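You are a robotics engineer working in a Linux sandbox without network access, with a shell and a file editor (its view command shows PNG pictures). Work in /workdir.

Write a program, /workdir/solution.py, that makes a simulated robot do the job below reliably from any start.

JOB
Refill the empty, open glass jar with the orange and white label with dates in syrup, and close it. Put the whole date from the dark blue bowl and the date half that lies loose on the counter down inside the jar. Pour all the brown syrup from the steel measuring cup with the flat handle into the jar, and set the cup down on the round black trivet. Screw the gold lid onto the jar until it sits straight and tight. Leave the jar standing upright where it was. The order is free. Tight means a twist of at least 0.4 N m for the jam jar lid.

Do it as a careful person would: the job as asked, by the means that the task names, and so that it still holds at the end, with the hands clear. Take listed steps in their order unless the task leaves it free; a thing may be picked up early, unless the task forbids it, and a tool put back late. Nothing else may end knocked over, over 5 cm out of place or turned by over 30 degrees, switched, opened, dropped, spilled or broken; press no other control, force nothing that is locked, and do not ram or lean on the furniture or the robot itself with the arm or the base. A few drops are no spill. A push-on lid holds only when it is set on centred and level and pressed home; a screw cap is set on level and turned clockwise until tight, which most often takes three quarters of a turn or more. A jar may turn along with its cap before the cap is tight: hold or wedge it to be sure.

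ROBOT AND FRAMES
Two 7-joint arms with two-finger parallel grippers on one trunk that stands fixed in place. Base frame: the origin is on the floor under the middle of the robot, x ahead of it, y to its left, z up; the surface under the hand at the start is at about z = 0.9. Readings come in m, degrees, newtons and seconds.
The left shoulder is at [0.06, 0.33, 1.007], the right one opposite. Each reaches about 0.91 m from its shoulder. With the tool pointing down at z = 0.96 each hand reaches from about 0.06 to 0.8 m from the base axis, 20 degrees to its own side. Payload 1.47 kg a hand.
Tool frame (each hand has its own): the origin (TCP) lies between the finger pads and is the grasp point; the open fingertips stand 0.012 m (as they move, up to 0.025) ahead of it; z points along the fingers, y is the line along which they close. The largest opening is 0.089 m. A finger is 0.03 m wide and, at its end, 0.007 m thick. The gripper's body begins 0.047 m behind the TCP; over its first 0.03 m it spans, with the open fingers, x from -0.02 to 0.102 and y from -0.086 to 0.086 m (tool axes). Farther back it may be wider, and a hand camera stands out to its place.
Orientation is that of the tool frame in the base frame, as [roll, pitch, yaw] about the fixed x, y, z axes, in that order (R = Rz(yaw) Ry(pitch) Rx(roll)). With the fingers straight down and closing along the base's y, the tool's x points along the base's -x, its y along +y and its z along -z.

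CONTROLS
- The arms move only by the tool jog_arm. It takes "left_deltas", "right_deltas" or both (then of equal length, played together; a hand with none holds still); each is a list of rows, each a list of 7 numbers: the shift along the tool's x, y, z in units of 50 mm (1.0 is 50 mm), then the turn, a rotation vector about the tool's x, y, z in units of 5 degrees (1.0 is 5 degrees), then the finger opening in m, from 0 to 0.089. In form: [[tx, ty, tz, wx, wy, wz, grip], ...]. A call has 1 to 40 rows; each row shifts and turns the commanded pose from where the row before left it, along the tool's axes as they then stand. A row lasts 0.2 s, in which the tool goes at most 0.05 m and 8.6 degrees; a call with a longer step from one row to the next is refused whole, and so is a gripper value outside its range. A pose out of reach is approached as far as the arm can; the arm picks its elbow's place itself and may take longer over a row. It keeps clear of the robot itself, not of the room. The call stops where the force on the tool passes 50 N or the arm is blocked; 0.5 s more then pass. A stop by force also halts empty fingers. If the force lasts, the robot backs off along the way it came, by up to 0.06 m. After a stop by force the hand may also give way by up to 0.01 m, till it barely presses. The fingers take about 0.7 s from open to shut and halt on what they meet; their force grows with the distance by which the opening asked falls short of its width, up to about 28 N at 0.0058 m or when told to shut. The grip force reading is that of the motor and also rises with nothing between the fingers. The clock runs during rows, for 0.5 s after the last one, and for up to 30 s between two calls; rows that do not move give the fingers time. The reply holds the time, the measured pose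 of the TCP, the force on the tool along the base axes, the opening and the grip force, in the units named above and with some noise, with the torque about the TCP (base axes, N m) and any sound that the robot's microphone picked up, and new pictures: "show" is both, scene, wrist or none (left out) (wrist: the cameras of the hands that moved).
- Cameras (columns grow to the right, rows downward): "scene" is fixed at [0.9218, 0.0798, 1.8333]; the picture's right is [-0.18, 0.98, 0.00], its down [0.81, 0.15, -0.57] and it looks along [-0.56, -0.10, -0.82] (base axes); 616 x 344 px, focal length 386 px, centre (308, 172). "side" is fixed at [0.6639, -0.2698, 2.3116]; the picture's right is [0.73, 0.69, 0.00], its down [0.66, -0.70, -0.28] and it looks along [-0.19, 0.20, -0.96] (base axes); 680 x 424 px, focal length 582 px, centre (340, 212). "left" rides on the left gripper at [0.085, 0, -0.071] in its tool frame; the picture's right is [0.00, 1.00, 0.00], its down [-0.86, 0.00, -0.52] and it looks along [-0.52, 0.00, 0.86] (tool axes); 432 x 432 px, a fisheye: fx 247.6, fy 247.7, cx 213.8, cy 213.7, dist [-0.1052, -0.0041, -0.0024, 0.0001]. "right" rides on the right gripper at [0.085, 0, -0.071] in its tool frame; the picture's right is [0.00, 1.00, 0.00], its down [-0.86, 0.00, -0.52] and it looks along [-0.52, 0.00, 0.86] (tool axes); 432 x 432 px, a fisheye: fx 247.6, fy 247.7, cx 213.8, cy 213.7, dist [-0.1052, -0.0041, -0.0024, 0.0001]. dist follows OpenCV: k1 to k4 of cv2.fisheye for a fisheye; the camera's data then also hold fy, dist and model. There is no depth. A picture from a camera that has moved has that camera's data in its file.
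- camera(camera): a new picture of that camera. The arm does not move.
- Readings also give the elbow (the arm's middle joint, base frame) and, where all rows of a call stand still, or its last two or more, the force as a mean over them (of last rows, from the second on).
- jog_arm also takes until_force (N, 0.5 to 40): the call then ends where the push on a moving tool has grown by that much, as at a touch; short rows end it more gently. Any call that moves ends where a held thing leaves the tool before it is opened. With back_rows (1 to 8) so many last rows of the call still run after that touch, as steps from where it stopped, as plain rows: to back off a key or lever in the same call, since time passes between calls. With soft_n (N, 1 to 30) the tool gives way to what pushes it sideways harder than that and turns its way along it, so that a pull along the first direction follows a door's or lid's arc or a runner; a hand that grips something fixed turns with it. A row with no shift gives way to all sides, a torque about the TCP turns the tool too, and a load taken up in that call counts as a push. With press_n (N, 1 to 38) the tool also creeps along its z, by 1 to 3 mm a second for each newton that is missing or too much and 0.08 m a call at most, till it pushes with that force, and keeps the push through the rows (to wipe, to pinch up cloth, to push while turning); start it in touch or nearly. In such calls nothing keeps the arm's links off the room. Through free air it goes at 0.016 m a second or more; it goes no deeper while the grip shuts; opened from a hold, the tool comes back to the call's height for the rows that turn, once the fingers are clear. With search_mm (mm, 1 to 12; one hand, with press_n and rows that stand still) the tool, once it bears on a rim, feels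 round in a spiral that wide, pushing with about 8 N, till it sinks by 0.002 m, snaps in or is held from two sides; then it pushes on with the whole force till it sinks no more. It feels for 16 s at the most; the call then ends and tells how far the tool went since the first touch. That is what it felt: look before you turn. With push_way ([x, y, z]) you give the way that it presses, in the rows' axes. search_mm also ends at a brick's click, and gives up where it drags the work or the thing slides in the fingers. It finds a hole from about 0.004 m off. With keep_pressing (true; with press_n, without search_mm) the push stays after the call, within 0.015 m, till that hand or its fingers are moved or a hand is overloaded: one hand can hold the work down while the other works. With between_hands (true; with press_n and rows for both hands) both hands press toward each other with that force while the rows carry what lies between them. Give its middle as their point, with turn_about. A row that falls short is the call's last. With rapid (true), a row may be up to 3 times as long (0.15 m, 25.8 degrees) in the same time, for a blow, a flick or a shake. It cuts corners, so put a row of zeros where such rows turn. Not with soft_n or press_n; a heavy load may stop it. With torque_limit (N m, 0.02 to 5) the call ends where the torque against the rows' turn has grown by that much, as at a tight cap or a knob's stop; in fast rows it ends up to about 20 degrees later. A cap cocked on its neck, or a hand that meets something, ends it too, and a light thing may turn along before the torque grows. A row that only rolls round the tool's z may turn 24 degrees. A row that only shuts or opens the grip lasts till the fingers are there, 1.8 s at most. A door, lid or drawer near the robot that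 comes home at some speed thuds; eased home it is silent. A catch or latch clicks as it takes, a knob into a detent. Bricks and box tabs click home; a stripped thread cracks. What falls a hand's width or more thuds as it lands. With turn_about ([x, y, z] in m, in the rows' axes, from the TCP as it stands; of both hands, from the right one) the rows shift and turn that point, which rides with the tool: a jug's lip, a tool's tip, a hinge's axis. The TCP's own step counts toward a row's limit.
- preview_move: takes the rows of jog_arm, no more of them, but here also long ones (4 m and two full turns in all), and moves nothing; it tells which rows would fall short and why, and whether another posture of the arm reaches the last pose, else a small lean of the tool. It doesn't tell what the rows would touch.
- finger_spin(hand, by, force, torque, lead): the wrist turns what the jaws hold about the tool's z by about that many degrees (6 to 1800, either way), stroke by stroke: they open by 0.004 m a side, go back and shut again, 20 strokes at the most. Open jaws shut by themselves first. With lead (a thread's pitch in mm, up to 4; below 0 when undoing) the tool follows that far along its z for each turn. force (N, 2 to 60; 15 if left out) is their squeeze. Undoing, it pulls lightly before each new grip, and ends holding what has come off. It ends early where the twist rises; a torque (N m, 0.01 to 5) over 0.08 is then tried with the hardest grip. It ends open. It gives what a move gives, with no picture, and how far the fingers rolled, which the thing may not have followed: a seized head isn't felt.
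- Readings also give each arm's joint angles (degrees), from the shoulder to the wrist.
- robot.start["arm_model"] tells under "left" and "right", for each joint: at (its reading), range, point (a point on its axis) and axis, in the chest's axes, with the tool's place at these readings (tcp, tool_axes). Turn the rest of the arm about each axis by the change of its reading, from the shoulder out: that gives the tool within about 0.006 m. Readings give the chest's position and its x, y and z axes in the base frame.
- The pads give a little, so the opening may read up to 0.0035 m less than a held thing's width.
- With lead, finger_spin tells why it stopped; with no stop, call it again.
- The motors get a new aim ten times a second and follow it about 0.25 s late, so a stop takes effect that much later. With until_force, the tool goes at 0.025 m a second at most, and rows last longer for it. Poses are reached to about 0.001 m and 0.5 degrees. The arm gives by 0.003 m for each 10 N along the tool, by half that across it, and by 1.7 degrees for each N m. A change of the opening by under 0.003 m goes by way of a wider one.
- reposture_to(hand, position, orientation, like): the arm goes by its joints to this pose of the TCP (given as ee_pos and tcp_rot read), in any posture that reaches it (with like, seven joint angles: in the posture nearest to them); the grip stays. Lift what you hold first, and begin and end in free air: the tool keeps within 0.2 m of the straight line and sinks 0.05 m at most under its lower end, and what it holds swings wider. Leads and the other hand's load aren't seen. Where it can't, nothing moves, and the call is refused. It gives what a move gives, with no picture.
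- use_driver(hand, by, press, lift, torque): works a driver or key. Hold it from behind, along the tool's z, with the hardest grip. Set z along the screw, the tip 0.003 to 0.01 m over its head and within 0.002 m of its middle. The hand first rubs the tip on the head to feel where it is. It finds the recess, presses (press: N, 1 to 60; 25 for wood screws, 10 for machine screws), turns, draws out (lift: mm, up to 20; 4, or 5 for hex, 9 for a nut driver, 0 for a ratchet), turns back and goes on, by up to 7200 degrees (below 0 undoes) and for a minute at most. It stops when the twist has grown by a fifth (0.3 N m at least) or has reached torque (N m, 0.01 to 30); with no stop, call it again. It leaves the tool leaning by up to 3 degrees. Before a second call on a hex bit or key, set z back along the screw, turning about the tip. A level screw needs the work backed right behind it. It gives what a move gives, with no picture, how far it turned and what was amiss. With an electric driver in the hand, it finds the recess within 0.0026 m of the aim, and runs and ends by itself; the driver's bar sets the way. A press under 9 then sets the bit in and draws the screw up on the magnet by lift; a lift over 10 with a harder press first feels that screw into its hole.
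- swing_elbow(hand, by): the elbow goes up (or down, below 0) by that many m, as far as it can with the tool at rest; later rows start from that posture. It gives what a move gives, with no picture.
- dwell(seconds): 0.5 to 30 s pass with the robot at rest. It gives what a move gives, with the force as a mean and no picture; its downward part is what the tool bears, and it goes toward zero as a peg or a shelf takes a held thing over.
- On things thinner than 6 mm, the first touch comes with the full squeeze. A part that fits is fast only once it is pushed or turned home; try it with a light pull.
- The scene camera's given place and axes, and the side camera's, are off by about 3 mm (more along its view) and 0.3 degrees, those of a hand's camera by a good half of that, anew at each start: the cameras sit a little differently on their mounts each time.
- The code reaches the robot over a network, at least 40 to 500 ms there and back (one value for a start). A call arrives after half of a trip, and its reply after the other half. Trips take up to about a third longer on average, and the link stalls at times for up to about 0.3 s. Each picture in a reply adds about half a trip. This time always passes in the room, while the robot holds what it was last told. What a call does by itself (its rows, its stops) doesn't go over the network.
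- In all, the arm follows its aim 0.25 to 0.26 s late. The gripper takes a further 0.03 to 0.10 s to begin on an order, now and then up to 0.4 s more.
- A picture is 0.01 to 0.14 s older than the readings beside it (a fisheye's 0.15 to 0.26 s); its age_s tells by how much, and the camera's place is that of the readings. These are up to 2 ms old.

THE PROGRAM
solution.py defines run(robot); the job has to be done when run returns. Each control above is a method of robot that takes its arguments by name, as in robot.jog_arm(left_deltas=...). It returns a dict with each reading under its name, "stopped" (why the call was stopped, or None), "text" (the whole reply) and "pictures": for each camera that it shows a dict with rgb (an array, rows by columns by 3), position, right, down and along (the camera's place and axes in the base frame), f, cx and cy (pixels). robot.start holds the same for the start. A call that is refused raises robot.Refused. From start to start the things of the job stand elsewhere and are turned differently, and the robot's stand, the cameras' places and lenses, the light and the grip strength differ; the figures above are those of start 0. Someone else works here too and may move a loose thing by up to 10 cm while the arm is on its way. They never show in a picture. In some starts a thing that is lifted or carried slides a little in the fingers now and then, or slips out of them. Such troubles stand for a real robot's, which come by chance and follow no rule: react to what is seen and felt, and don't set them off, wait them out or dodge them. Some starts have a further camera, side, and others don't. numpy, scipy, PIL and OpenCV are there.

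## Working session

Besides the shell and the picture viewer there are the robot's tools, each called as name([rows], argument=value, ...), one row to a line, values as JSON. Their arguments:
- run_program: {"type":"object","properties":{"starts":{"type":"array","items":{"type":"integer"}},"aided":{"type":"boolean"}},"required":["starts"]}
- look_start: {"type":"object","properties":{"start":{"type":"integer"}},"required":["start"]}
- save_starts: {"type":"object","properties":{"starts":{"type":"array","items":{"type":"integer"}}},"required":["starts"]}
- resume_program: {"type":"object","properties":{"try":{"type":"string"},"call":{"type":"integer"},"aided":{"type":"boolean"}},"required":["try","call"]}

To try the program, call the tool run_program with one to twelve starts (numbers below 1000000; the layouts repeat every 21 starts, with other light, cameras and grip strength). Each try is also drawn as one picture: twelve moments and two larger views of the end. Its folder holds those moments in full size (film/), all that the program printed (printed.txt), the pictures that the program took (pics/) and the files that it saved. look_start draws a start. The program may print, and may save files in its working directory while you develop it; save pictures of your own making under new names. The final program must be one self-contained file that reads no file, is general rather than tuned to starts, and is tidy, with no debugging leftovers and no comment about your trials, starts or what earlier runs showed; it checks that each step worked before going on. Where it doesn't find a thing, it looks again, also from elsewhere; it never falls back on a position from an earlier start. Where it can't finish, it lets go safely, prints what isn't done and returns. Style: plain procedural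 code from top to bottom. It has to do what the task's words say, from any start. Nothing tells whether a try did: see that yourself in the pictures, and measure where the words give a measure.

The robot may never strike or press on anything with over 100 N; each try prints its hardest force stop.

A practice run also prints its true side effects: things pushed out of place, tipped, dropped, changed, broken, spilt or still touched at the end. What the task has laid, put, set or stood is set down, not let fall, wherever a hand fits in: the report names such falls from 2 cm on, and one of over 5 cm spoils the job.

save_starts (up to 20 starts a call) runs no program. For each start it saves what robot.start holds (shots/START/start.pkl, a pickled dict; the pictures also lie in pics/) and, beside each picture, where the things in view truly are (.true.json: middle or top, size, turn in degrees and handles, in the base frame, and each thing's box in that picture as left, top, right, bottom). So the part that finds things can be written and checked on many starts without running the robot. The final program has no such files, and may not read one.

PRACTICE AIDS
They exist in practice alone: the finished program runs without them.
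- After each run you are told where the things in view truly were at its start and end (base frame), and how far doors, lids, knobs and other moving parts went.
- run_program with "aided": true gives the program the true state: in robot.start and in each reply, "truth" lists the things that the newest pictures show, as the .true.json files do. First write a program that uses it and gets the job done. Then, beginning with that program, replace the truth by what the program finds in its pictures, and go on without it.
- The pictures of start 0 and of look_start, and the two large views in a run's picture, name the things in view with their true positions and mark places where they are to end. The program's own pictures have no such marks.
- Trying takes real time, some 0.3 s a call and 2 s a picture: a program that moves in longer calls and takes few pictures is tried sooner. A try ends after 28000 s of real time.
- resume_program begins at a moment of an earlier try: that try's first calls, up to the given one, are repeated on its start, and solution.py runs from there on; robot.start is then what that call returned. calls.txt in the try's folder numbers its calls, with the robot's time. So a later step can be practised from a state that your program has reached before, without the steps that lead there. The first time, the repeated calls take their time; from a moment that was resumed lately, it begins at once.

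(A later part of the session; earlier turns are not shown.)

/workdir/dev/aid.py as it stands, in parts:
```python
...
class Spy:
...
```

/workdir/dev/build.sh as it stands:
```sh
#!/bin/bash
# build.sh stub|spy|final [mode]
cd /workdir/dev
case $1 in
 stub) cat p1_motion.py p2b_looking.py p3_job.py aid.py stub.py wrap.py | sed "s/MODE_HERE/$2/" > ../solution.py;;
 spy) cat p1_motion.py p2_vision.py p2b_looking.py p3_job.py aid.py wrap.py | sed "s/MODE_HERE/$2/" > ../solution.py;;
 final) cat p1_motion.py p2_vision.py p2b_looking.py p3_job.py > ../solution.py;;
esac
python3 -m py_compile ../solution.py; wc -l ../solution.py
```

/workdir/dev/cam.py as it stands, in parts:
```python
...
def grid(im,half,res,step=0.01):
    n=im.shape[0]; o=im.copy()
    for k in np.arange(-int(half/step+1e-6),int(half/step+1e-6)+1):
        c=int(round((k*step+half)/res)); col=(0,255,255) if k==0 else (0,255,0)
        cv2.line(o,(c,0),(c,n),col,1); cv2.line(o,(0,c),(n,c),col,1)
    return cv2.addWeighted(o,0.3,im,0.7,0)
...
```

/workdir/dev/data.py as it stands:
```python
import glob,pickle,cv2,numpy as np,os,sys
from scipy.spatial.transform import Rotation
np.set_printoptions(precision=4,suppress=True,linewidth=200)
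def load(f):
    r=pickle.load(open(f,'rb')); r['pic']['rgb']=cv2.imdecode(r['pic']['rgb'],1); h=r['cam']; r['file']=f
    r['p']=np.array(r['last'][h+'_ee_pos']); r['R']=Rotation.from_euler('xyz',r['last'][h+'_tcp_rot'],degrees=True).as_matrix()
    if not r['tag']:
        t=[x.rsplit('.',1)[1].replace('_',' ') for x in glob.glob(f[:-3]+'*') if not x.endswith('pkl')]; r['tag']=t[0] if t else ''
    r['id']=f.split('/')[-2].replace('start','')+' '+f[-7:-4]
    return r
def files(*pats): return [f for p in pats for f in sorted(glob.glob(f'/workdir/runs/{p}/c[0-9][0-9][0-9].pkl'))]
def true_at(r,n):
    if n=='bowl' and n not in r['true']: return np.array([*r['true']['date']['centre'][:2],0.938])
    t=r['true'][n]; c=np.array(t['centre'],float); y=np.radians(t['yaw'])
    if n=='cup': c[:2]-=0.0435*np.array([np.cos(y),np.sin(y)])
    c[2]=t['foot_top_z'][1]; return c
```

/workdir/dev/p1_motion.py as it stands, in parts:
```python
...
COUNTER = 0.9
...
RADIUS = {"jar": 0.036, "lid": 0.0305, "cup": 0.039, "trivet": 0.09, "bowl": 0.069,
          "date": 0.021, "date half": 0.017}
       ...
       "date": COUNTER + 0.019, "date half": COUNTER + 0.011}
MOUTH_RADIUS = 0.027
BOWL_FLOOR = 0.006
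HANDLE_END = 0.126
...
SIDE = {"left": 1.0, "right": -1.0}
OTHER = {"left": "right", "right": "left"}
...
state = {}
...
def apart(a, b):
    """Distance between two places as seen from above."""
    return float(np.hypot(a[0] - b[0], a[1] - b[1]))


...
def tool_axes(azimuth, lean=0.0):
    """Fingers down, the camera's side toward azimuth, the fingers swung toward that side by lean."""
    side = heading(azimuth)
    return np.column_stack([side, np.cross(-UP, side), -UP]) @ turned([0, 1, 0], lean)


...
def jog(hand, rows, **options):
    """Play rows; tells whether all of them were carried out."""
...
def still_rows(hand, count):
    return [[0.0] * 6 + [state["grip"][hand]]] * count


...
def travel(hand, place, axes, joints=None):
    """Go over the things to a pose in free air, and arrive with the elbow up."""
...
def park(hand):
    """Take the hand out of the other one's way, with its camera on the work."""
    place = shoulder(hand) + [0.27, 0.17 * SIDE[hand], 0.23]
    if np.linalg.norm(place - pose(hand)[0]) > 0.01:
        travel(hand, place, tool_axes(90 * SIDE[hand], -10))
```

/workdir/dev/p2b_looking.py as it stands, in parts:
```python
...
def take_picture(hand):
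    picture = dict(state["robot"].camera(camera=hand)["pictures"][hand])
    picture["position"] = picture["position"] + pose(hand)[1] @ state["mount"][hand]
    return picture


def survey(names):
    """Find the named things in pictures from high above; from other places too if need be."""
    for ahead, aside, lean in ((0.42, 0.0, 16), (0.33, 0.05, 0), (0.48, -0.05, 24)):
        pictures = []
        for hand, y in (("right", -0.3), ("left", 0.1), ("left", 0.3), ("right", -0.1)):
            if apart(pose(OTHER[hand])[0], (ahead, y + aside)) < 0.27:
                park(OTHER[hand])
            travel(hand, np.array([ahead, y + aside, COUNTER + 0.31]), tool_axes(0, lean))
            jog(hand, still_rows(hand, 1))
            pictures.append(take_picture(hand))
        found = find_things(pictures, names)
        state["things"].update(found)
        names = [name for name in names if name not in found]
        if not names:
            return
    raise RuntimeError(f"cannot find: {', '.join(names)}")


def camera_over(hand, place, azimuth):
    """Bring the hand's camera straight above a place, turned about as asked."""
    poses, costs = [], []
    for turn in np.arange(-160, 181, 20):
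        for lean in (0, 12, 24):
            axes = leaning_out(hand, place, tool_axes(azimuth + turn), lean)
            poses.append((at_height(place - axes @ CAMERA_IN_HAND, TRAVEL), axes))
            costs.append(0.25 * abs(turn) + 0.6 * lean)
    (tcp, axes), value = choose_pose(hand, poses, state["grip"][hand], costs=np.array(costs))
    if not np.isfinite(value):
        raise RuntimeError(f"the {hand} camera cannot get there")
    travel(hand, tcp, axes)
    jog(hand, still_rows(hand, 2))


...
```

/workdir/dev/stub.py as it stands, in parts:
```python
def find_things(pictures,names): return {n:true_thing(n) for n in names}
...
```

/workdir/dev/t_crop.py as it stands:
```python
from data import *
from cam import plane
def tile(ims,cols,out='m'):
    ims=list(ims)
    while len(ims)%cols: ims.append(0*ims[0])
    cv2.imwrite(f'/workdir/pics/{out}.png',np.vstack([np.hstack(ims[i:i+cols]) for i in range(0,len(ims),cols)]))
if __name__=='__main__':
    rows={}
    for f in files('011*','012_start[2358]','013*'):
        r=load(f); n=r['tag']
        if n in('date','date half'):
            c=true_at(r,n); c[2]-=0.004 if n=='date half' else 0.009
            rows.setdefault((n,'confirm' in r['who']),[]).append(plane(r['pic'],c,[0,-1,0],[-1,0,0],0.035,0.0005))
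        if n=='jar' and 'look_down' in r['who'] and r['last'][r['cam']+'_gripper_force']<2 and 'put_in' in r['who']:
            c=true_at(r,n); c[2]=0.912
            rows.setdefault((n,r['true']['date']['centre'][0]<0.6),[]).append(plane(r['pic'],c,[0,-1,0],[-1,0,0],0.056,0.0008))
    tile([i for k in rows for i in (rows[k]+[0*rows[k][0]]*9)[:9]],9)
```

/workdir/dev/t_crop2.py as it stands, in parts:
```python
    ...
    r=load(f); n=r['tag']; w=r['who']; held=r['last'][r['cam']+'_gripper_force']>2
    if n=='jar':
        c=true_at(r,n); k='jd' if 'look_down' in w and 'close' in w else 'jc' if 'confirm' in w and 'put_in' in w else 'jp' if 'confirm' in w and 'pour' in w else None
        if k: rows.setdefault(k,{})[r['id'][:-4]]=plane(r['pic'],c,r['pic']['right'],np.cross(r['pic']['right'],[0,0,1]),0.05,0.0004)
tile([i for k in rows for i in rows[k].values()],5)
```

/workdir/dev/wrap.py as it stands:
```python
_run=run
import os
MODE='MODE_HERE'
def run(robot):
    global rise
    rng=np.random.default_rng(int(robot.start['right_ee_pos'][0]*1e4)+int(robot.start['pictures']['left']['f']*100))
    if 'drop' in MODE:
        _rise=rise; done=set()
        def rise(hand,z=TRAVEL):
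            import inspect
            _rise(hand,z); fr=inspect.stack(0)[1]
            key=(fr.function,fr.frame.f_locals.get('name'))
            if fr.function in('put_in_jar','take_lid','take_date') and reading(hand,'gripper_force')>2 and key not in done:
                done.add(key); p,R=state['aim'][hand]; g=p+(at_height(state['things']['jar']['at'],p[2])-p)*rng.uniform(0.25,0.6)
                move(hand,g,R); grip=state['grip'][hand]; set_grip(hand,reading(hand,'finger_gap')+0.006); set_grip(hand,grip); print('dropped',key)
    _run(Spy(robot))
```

View /workdir/pics/m.png

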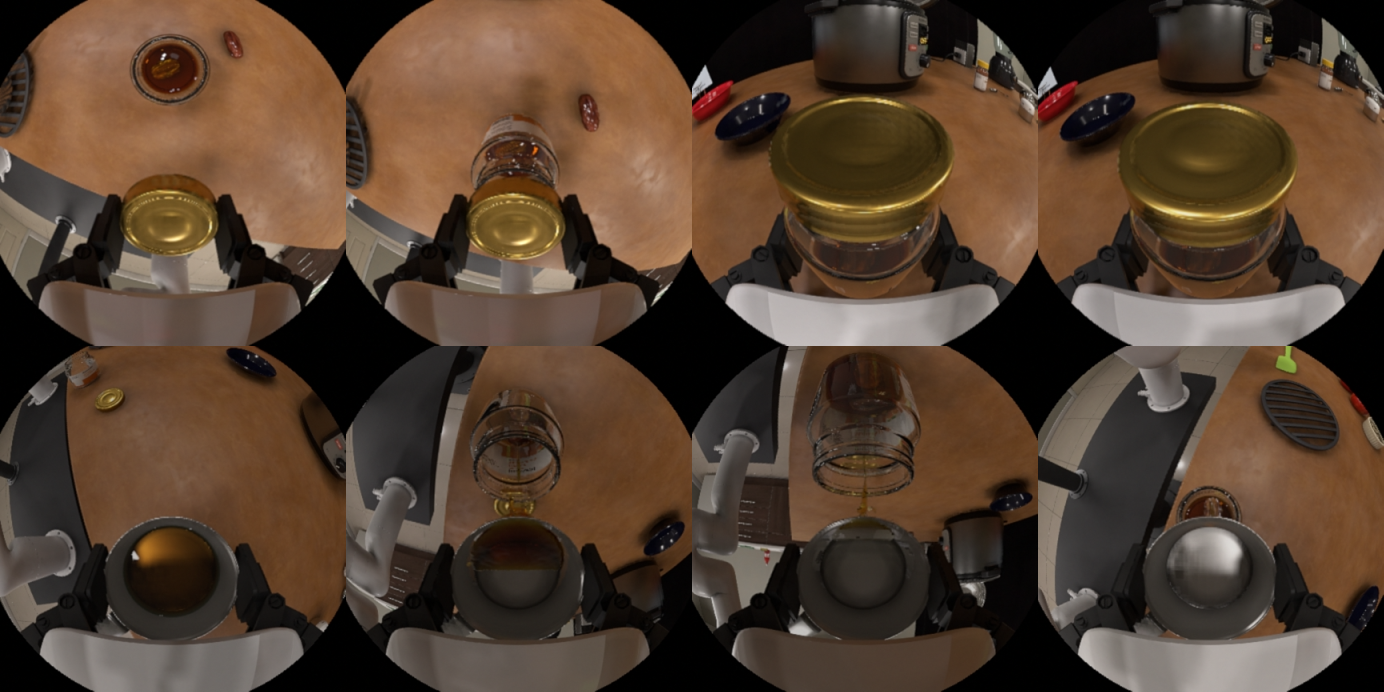

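```bash
cd /workdir/dev; cat > p2_vision.py <<'EOF'


# ---------------------------------------------------------------- finding things in pictures

def tones(rgb):
    """Brightness, redness and blueness of each pixel, on a log scale."""
    red, green, blue = np.log(rgb.astype(np.float32) + 10).transpose(2, 0, 1)
    return np.dstack([green, red - green, blue - green])


def sample(picture, points):
    """The tones that a hand camera sees at points in the room; NaN where it does not see them."""
    x, y, z = ((points - picture["position"]) @ picture[axis] for axis in ("right", "down", "along"))
    off_axis = np.hypot(x, y) + 1e-9
    angle = np.arctan2(off_axis, z)
    scale = angle * np.polyval([*picture["dist"][::-1], 1], angle ** 2) / off_axis
    pixel = [picture["cy"] + picture["fy"] * y * scale, picture["cx"] + picture["f"] * x * scale]
    seen = np.stack([ndimage.map_coordinates(picture["tones"][..., i], pixel, order=1, cval=np.nan)
                     for i in range(3)], -1)
    return np.where(angle[..., None] < np.radians(58), seen, np.nan)


def ramp(value, zero, one):
    return np.nan_to_num(np.clip((value - zero) / (one - zero), 0, 1))


def looks(colour, seen):
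    """How much the tones look like the named colour, from 0 to 1."""
    red, blue = seen[..., 1], seen[..., 2]
    if colour == "gold":
        return ramp(-blue - red, 0.15, 0.35) * ramp(red, -0.1, 0.0)
    if colour == "grey":
        return ramp(np.abs(red) + np.abs(blue), 0.55, 0.3)
    if colour == "blue":
        return ramp(blue, 0.05, 0.25)
    if colour == "dark red":
        return ramp(red + blue, 0.1, 0.25) * ramp(red, 0.25, 0.4)
    return ramp(red, 0.1, 0.22) * ramp(-blue - red, 0.4, 0.25)


def level_grid(centre, ahead, aside, step):
    x, y = np.meshgrid(np.arange(-ahead, ahead, step), np.arange(-aside, aside, step), indexing="ij")
    return centre + np.dstack([x, y, 0 * x])


def edges(picture, grid, seen):
    """Edge strength from 0 to 1 on a level grid, with twice the edge's direction as its phase."""
    pixels = np.linalg.norm(grid - picture["position"], axis=2) / picture["f"] / (grid[1, 0, 0] - grid[0, 0, 0])
    along_x, along_y = np.gradient(cv2.GaussianBlur(seen, (3, 3), 0.7) * [1, 1.5, 1], axis=(0, 1))
    slope = (along_x + 1j * along_y) * pixels[..., None]
    return np.nan_to_num((slope ** 2).sum(2)) / (np.nansum(np.abs(slope) ** 2, 2) + 0.045 ** 2)


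def spread(image, kernel):
    return cv2.filter2D(image.astype(np.float32), -1, kernel.astype(np.float32), borderType=cv2.BORDER_CONSTANT)


def likeness(picture, grid, name):
    """How much each place on a level grid looks like the middle of the thing, and its turn there."""
    long, short, colour, inner, outer = OUTLINE[name]
    step = grid[1, 0, 0] - grid[0, 0, 0]
    seen = sample(picture, grid)
    edge = edges(picture, grid, seen)
    reach = step * np.arange(-int(long / step) - 8, int(long / step) + 9)
    around = reach[:, None] + 1j * reach
    turns = np.arange(0, 180, 180 if long == short else 15)
    fits = []
    for turn in np.exp(1j * np.radians(turns)):
        u, v = (around / turn).real, (around / turn).imag
        outside = (np.hypot(u / long, v / short) - 1) * np.sqrt(long * short)
        band = np.exp(-0.5 * (outside / step) ** 2)
        kernel = band / band.sum() * np.exp(2j * np.angle((u / long ** 2 + 1j * v / short ** 2) * turn))
        halves = [spread(edge.real, 2 * half * kernel.real) + spread(edge.imag, 2 * half * kernel.imag)
                  for half in (np.abs(u) / long > np.abs(v) / short, np.abs(u) / long <= np.abs(v) / short)]
        fits.append(np.sqrt(np.prod(np.maximum(halves, 0), 0)))
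    patch = (np.abs(around) >= inner) & (np.abs(around) <= outer)
    coloured = ramp(spread(looks(colour, seen), patch / patch.sum()), 0.1, 0.5)
    return np.max(fits, 0) * coloured, turns[np.argmax(fits, 0)]
EOF
python3 - <<'EOF'
s=open('/workdir/dev/p1_motion.py').read()
s=s.replace('''MOUTH_RADIUS = 0.027
''','''# Seen from above: the outline's half length and half width, a colour, and the radii between which it shows.
OUTLINE = {"trivet": (0.089, 0.089, "grey", 0.08, 0.088), "bowl": (0.069, 0.069, "blue", 0.038, 0.062),
           "cup": (0.039, 0.039, "grey", 0.031, 0.037), "jar": (0.0255, 0.0255, "brown", 0.0, 0.036),
           "lid": (0.03, 0.03, "gold", 0.0, 0.027), "date": (0.021, 0.012, "dark red", 0.0, 0.01),
           "date half": (0.017, 0.012, "brown", 0.0, 0.011)}
''')
open('/workdir/dev/p1_motion.py','w').write(s)
EOF
cat > t_vis.py <<'EOF'
from data import *
import time
exec(open('p1_motion.py').read()); exec(open('p2_vision.py').read())
def ld(f):
    r=load(f); r['pic']['tones']=tones(r['pic']['rgb']); return r
def table(S):
    for k in sorted(S):
        a=np.array([x[:-1] for x in S[k]],float); ids=[x[-1] for x in S[k]]
        print(f'{k[0]:9s} {k[1]:7s} {len(a):3d} true',np.percentile(a[:,0],[0,10,50]).round(2),ids[a[:,0].argmin()],'false',np.percentile(a[:,1],[50,90,100]).round(2),ids[a[:,1].argmax()],a[a[:,1].argmax(),2:].round(2),'wrong',(a[:,1]>a[:,0]).sum())
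MID={'date':0.009,'date half':0.002}
if __name__=='__main__':
  S={}; t0=time.time()
  if sys.argv[1]=='near':
    for f in files(*sys.argv[2:]):
        r=ld(f); n=r['tag']
        if not n or (n=='jar' and (true_at(r,'lid')[2]>1.0 and true_at(r,'lid')[2]<1.02 or r['true']['jar']['tilt']>5)): continue
        c=true_at(r,n); c[2]-=MID.get(n,0); G=level_grid(c,0.12+RADIUS[n],0.12+RADIUS[n],0.001); s,t=likeness(r['pic'],G,n); d=np.linalg.norm(G-c,axis=2); fs=np.where(d>0.02,s,0)
        S.setdefault((n,'down' if 'look_down' in r['who'] else r['who'].split('<')[2][:7]),[]).append((s[d<0.006].max(),fs.max(),*(G-c).reshape(-1,3)[fs.argmax()][:2],r['id']))
  else:
    for run in sorted({f.split('/')[-2] for f in files(*sys.argv[2:])}):
        rs=[r for r in map(ld,files(run)) if 'survey' in r['who']]
        for i in range(0,len(rs),4):
            for n in OUTLINE:
                c=true_at(rs[i+3],n); c[2]-=MID.get(n,0)
                if 'date' in n and apart(c,true_at(rs[i+3],'jar'))<0.036: continue
                G=level_grid(np.array([0.52,0,c[2]]),0.38,0.62,0.002); s=np.sort([ndimage.maximum_filter(likeness(r['pic'],G,n)[0],3) for r in rs[i:i+4]],0); s=np.sqrt(s[-1]*s[-2])
                d=np.linalg.norm(G-c,axis=2); fs=np.where(d>0.02,s,0)
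                S.setdefault((n,''),[]).append((s[d<0.008].max(),fs.max(),*G.reshape(-1,3)[fs.argmax()][:2],rs[i]['id']))
  table(S); print(time.time()-t0)
EOF
(python3 t_vis.py near '011*' '012*' '013*' '014*' > /tmp/a.txt 2>&1 &  python3 t_vis.py survey '014*' > /tmp/b.txt 2>&1; wait); cat /tmp/a.txt /tmp/b.txt
```

```text
cup       down     30 true [0.54 0.58 0.65] 011_0 116 false [0.28 0.36 0.41] 012_6 121 [0.15 0.1 ] wrong 0
cup       take_cu  15 true [0.45 0.55 0.64] 011_0 087 false [0.22 0.31 0.31] 014_1030 155 [-0.15  0.03] wrong 0
date      down     25 true [0.59 0.75 0.79] 014_3011 125 false [0.29 0.38 0.43] 014_1030 088 [-0.   -0.02] wrong 0
date      reach_a  23 true [0.41 0.65 0.75] 014_3011 128 false [0.17 0.22 0.26] 014_5012 125 [-0.04  0.09] wrong 0
date half down     25 true [0.35 0.41 0.47] 014_1030 030 false [0.3  0.35 0.41] 014_2047 067 [ 0.09 -0.03] wrong 0
date half reach_a  24 true [0.36 0.4  0.47] 014_23 036 false [0.54 0.67 0.69] 012_8 037 [-0.05 -0.12] wrong 16
jar       down     94 true [0.58 0.66 0.7 ] 012_4 121 false [0.27 0.41 0.45] 013_1 136 [0.03 0.11] wrong 0
jar       hold_ja   4 true [0.48 0.48 0.52] 011_0 137 false [0.31 0.39 0.42] 012_3 134 [0.06 0.06] wrong 0
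jar       pour_sy  10 true [0.53 0.54 0.61] 013_6 106 false [0.32 0.45 0.5 ] 013_7 096 [-0.04  0.07] wrong 0
jar       put_in_  33 true [0.33 0.37 0.44] 012_7 072 false [0.41 0.47 0.52] 014_23 144 [-0.02 -0.08] wrong 13
lid       down    106 true [0.36 0.7  0.82] 014_5012 240 false [0.11 0.18 0.67] 012_5 028 [ 0.03 -0.11] wrong 0
lid       reach_a  20 true [0.54 0.55 0.64] 014_5012 191 false [0.1  0.26 0.31] 013_4 132 [-0.04  0.11] wrong 0
trivet    pour_sy  10 true [0.42 0.48 0.55] 014_3011 182 false [0.31 0.38 0.41] 013_4 114 [-0.06 -0.01] wrong 0
46.50872874259949
bowl               27 true [0.57 0.59 0.86] 014_1030 003 false [0.47 0.5  0.51] 014_1030 211 [ 0.72 -0.11] wrong 0
cup                27 true [0.52 0.55 0.65] 014_2047 211 false [0.7  0.72 0.73] 014_1030 075 [0.68 0.35] wrong 26
date               23 true [0.72 0.78 0.85] 014_3011 112 false [0.52 0.57 0.6 ] 014_23 003 [0.66 0.5 ] wrong 0
date half          15 true [0.4  0.42 0.45] 014_1030 003 false [0.79 0.83 0.85] 014_1030 075 [ 0.74 -0.11] wrong 15
jar                27 true [0.33 0.37 0.45] 014_1030 211 false [0.39 0.44 0.46] 014_3011 112 [0.58 0.44] wrong 7
lid                27 true [0.77 0.77 0.81] 014_5012 108 false [0.39 0.67 0.7 ] 014_4045 051 [ 0.39 -0.28] wrong 0
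trivet             27 true [0.67 0.73 0.83] 014_3011 212 false [0.39 0.45 0.47] 014_1030 075 [0.43 0.13] wrong 0
118.4047200679779
```

```bash
cd /workdir/dev; python3 - <<'EOF'
s=open('p2_vision.py').read()
s=s.replace('''    return np.dstack([green, red - green, blue - green])''','''    return np.dstack([green - np.percentile(green, 70), red - green, blue - green])''')
s=s.replace('''0.55, 0.3)
''','''0.55, 0.3) * ramp(bright, 0.35, 0.05)
''').replace("red, blue = seen[..., 1], seen[..., 2]","bright, red, blue = np.moveaxis(seen, -1, 0)")
s=s.replace('''ramp(red, -0.1, 0.0)''','''ramp(np.abs(red - 0.18), 0.28, 0.15)''')
s=s.replace('''    return np.max(fits, 0) * coloured, turns[np.argmax(fits, 0)]''','''    return np.max(fits, 0) * coloured + 0 * seen[..., 0], turns[np.argmax(fits, 0)]''')
s+='''

def agreed_likeness(pictures, grid, name):
    """The likeness over all pictures, the steeper views counting more."""
    total, weight = 0.0, 0.3
    for picture in pictures:
        score = likeness(picture, grid, name)[0]
        sight = grid - picture["position"]
        steep = np.isfinite(score) * (sight[..., 2] / np.linalg.norm(sight, axis=2)) ** 4
        total, weight = total + steep * ndimage.maximum_filter(np.nan_to_num(score), 3), weight + steep
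    return total / weight
'''
open('p2_vision.py','w').write(s)
s=open('t_vis.py').read()
s=s.replace("s=np.sort([ndimage.maximum_filter(likeness(r['pic'],G,n)[0],3) for r in rs[i:i+4]],0); s=np.sqrt(s[-1]*s[-2])","""s=agreed_likeness([r['pic'] for r in rs[i:i+4]],G,n)
                for m in list(OUTLINE)[:list(OUTLINE).index(n)]:
                    if (n,m) not in(('cup','trivet'),('date','bowl')): s[np.linalg.norm((G-true_at(rs[i+3],m))[...,:2],axis=2)<RADIUS[m]+0.005]=0""")
s=s.replace("s,t=likeness(r['pic'],G,n);","s,t=likeness(r['pic'],G,n); s=np.nan_to_num(s);")
s=s.replace("range(0,len(rs),4)","range(0,min(len(rs),12),4)")
open('t_vis.py','w').write(s)
EOF
(python3 t_vis.py survey '011*' '012*' > /tmp/a.txt 2>&1 &  python3 t_vis.py survey '014*' > /tmp/b.txt 2>&1; wait); cat /tmp/a.txt /tmp/b.txt
```

```text
bowl                9 true [0.   0.27 0.36] 012_1 003 false [0.21 0.23 0.24] 012_5 003 [0.63 0.01] wrong 0
cup                 9 true [0.45 0.47 0.52] 012_8 003 false [0.51 0.53 0.54] 012_7 003 [0.63 0.4 ] wrong 2
date                9 true [0.   0.47 0.66] 012_1 003 false [0.36 0.4  0.41] 012_7 003 [0.6 0.5] wrong 1
date half           9 true [0.29 0.3  0.32] 012_1 003 false [0.35 0.38 0.39] 012_4 003 [0.6  0.48] wrong 7
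jar                 9 true [0.18 0.23 0.3 ] 012_4 003 false [0.4  0.43 0.46] 012_2 003 [0.58 0.42] wrong 8
lid                 9 true [0.63 0.65 0.66] 011_0 003 false [0.2  0.24 0.25] 012_7 003 [ 0.35 -0.08] wrong 0
trivet              9 true [0.59 0.61 0.7 ] 012_5 003 false [0.26 0.29 0.3 ] 012_6 003 [0.46 0.32] wrong 0
58.34747529029846
bowl               18 true [0.44 0.45 0.65] 014_1030 003 false [0.32 0.35 0.36] 014_5012 108 [ 0.72 -0.11] wrong 0
cup                18 true [0.48 0.49 0.53] 014_3011 003 false [0.53 0.55 0.56] 014_23 052 [0.63 0.34] wrong 6
date               18 true [0.54 0.62 0.68] 014_23 113 false [0.38 0.41 0.41] 014_3011 112 [0.6  0.47] wrong 0
date half          13 true [0.   0.26 0.34] 014_23 052 false [0.37 0.41 0.43] 014_1030 075 [0.67 0.48] wrong 12
jar                18 true [0.21 0.22 0.36] 014_1030 052 false [0.38 0.41 0.42] 014_23 003 [0.59 0.42] wrong 14
lid                18 true [0.67 0.67 0.69] 014_5012 108 false [0.22 0.23 0.23] 014_23 003 [ 0.35 -0.13] wrong 0
trivet             18 true [0.58 0.58 0.69] 014_3011 112 false [0.27 0.28 0.29] 014_4045 115 [0.39 0.14] wrong 0
105.264484167099
```

```bash
cd /workdir/dev; python3 - <<'EOF'
s=open('p2_vision.py').read()
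s=s.replace('''ramp(red + blue, 0.1, 0.25) * ramp(red, 0.25, 0.4)''','''ramp(red + blue, 0.1, 0.25) * ramp(np.abs(red - 0.58), 0.33, 0.18)''')
s=s.replace('''ramp(red, 0.1, 0.22) * ramp(-blue - red, 0.4, 0.25)''','''ramp(np.abs(red - 0.42), 0.32, 0.2) * ramp(-blue - red, 0.4, 0.25)''')
s+='''

def find_handle(pictures, rim):
    """The azimuth of a cup's handle, a grey strip with an edge on each side, and how clearly it shows."""
    azimuths = np.arange(0, 360, 2)
    way = np.exp(1j * np.radians(azimuths))[:, None, None]
    flat = way * (np.linspace(0.05, HANDLE_END - 0.01, 16)[:, None] + 1j * np.array([-0.014, -0.005, 0.005, 0.014]))
    points = rim + np.stack([flat.real, flat.imag, 0 * flat.real], -1)
    clarity = []
    for picture in pictures:
        seen = sample(picture, points)
        left, across, right = np.moveaxis(np.linalg.norm(np.diff(seen * [0.5, 1, 1], axis=2), axis=3), 2, 0)
        steel = ramp(np.abs(seen[:, :, 1:3, 1:]).mean(2).sum(2), 0.5, 0.3)
        clarity.append((ramp(np.minimum(left, right) - 0.3 * across, 0.05, 0.25) * steel).mean(1))
    clarity = ndimage.gaussian_filter1d(np.sort(clarity, 0)[-2:].mean(0), 1, mode="wrap")
    return float(azimuths[clarity.argmax()]), clarity.max()
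'''
open('p2_vision.py','w').write(s)
s=open('t_vis.py').read()
s=s.replace("""                S.setdefault((n,''),[])""","""                if n=='cup':
                    P=[r['pic'] for r in rs[i:i+4]]; a,v=find_handle(P,G.reshape(-1,3)[np.where(d<0.008,s,0).argmax()]); S.setdefault(('handle',''),[]).append((v,find_handle(P,G.reshape(-1,3)[fs.argmax()])[1],(a-rs[i+3]['true']['cup']['yaw']+180)%360-180,rs[i]['id']))
                S.setdefault((n,''),[])""")
open('t_vis.py','w').write(s)
EOF
(python3 t_vis.py survey '011*' '012*' > /tmp/a.txt 2>&1 &  python3 t_vis.py survey '014*' > /tmp/b.txt 2>&1; wait); cat /tmp/a.txt /tmp/b.txt; grep "# date half" ../runs/014_start23/log.txt | head -3
```

```text
bowl                9 true [0.   0.27 0.36] 012_1 003 false [0.21 0.23 0.24] 012_5 003 [0.63 0.01] wrong 0
cup                 9 true [0.45 0.47 0.52] 012_8 003 false [0.51 0.53 0.54] 012_7 003 [0.63 0.4 ] wrong 2
date                9 true [0.   0.47 0.66] 012_1 003 false [0.35 0.38 0.41] 012_7 003 [0.6 0.5] wrong 1
date half           9 true [0.29 0.3  0.32] 012_1 003 false [0.31 0.34 0.35] 012_2 003 [0.59 0.58] wrong 3
handle              9 true [0.57 0.76 0.85] 012_4 003 false [0.02 0.14 0.56] 012_1 003 [0.] wrong 0
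jar                 9 true [0.18 0.23 0.3 ] 012_4 003 false [0.27 0.3  0.33] 012_4 003 [ 0.39 -0.37] wrong 3
lid                 9 true [0.63 0.65 0.66] 011_0 003 false [0.2  0.24 0.25] 012_7 003 [ 0.35 -0.08] wrong 0
trivet              9 true [0.59 0.61 0.7 ] 012_5 003 false [0.26 0.29 0.3 ] 012_6 003 [0.46 0.32] wrong 0
58.68256640434265
bowl               18 true [0.44 0.45 0.65] 014_1030 003 false [0.32 0.35 0.36] 014_5012 108 [ 0.72 -0.11] wrong 0
cup                18 true [0.48 0.49 0.53] 014_3011 003 false [0.53 0.55 0.56] 014_23 052 [0.63 0.34] wrong 6
date               18 true [0.54 0.62 0.68] 014_23 113 false [0.31 0.36 0.36] 014_23 113 [0.62 0.47] wrong 0
date half          13 true [0.   0.26 0.34] 014_23 052 false [0.31 0.34 0.35] 014_1030 003 [0.65 0.58] wrong 4
handle             18 true [0.73 0.74 0.82] 014_1030 075 false [0.02 0.02 0.03] 014_4045 115 [-1.] wrong 0
jar                18 true [0.21 0.22 0.36] 014_1030 052 false [0.26 0.31 0.32] 014_3011 003 [ 0.36 -0.38] wrong 3
lid                18 true [0.67 0.67 0.69] 014_5012 108 false [0.22 0.23 0.23] 014_23 003 [ 0.35 -0.13] wrong 0
trivet             18 true [0.58 0.58 0.69] 014_3011 112 false [0.27 0.28 0.29] 014_4045 115 [0.39 0.14] wrong 0
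107.96464252471924
      # date half [0.503, 0.003, 0.906] -125.0 0
      # date half [0.435, 0.023, 0.924] -91.0 0
      # date half [0.413, -0.175, 1.054] -156.0 3
```

```bash
cd /workdir/dev; python3 - <<'EOF'
s=open('p2_vision.py').read()
s=s.replace('''    return np.max(fits, 0) * coloured + 0''','''    if "date" in name:
        ring = np.abs(np.abs(around) - long - 0.009) < 0.003
        ground = np.maximum(looks("brown", seen) * (1 - np.abs(edge)), looks("blue", seen))
        coloured *= 0.5 + ramp(spread(ground, ring / ring.sum()), 0.3, 0.8)
    return np.max(fits, 0) * coloured + 0''')
s=s.replace("np.arange(-int(long / step) - 8, int(long / step) + 9)","np.arange(-int(long / step) - 13, int(long / step) + 14)")
open('p2_vision.py','w').write(s)
s=open('t_vis.py').read()
s=s.replace("""                for m in list(OUTLINE)""","""                if n=='jar':
                    d=np.linalg.norm(G-c,axis=2); P=[r['pic'] for r in rs[i:i+4]]
                    for m in ('cup','trivet','bowl'): s[np.linalg.norm((G-true_at(rs[i+3],m))[...,:2],axis=2)<RADIUS[m]+0.03]=0
                    for rad,z in ((0.035,0.903),(0.035,0.978)):
                        OUTLINE['f']=(rad,rad,'brown',0,0.036); s2=np.sqrt(s*agreed_likeness(P,G+[0,0,z-c[2]],'f')); del OUTLINE['f']; fs=np.where(d>0.02,s2,0)
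                        S.setdefault((n,str(z)),[]).append((s2[d<0.008].max(),fs.max(),*G.reshape(-1,3)[fs.argmax()][:2],rs[i]['id']))
                for m in list(OUTLINE)""").replace("for n in OUTLINE:","for n in ('jar','date','date half'):").replace("('date','bowl'))","('date','bowl'),('date','trivet'),('date half','trivet'))")
open('t_vis2.py','w').write(s)
EOF
(python3 t_vis2.py survey '011*' '012*' > /tmp/a.txt 2>&1 &  python3 t_vis2.py survey '014*' > /tmp/b.txt 2>&1; wait); cat /tmp/a.txt /tmp/b.txt
```

```text
date                9 true [0.   0.62 0.96] 012_1 003 false [0.19 0.26 0.28] 012_5 003 [ 0.64 -0.03] wrong 1
date half           9 true [0.42 0.44 0.47] 012_1 003 false [0.17 0.19 0.2 ] 012_5 003 [ 0.22 -0.51] wrong 0
jar                 9 true [0.18 0.23 0.3 ] 012_4 003 false [0.27 0.3  0.3 ] 012_4 003 [0.57 0.44] wrong 3
jar       0.903     9 true [0.19 0.21 0.24] 012_4 003 false [0.14 0.18 0.2 ] 011_0 003 [0.64 0.39] wrong 0
jar       0.978     9 true [0.18 0.24 0.3 ] 012_4 003 false [0.18 0.26 0.35] 011_0 003 [0.62 0.39] wrong 1
52.158788442611694
date               18 true [0.62 0.92 1.02] 014_23 113 false [0.2  0.26 0.28] 014_2047 054 [ 0.69 -0.03] wrong 0
date half          13 true [0.28 0.39 0.47] 014_23 052 false [0.17 0.24 0.25] 014_2047 054 [ 0.44 -0.08] wrong 0
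jar                18 true [0.21 0.22 0.36] 014_1030 052 false [0.26 0.28 0.29] 014_3011 112 [0.63 0.37] wrong 3
jar       0.903    18 true [0.18 0.19 0.32] 014_1030 052 false [0.15 0.18 0.19] 014_3011 112 [0.64 0.39] wrong 0
jar       0.978    18 true [0.21 0.22 0.36] 014_1030 052 false [0.17 0.27 0.28] 014_3011 112 [0.63 0.38] wrong 0
94.90403318405151
```

```bash
cd /workdir/dev
python3 - <<'EOF'
s=open('p2b_looking.py').read()
old=s[s.index('def survey'):s.index('def camera_over')]
new='''def overview(shift):
    """Pictures of the whole counter from six places high above it."""
    pictures = []
    for hand, side in SIDE.items():
        park(OTHER[hand])
        for ahead, aside, lean in ((0.45, 0.27, 24), (0.37, 0.03, 20), (0.27, 0.17, 10)):
            travel(hand, np.array([ahead, side * aside, COUNTER + 0.31]) + shift, tool_axes(0, lean))
            jog(hand, still_rows(hand, 1))
            pictures.append(take_picture(hand))
    return pictures


def survey(names):
    state["things"].update(find_things(overview(0), names))


'''
s=s.replace(old,new).replace("((0.45, 0.27, 24), (0.37, 0.03, 20), (0.27, 0.17, 10))","((0.44, 0.29, 24), (0.36 - 0.1 * side, 0.02, 17 - 7 * side), (0.27, 0.24, 10))")
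open('p2b_looking.py','w').write(s)
s=open('wrap.py').read()
s=s.replace("    _run(Spy(robot))","""    if 'survey' in MODE:
        global calibrate
        def calibrate(h): raise StopIteration
    try: _run(Spy(robot))
    except StopIteration: pass""")
open('wrap.py','w').write(s)
EOF
./build.sh stub survey; python3 -c "print([21*k+l for k,l in zip(range(100,112),[1,3,4,5,7,9,11,15,16,17,18,19])])"
```

```text
848 ../solution.py
[2101, 2124, 2146, 2168, 2191, 2214, 2237, 2262, 2284, 2306, 2328, 2350]
```

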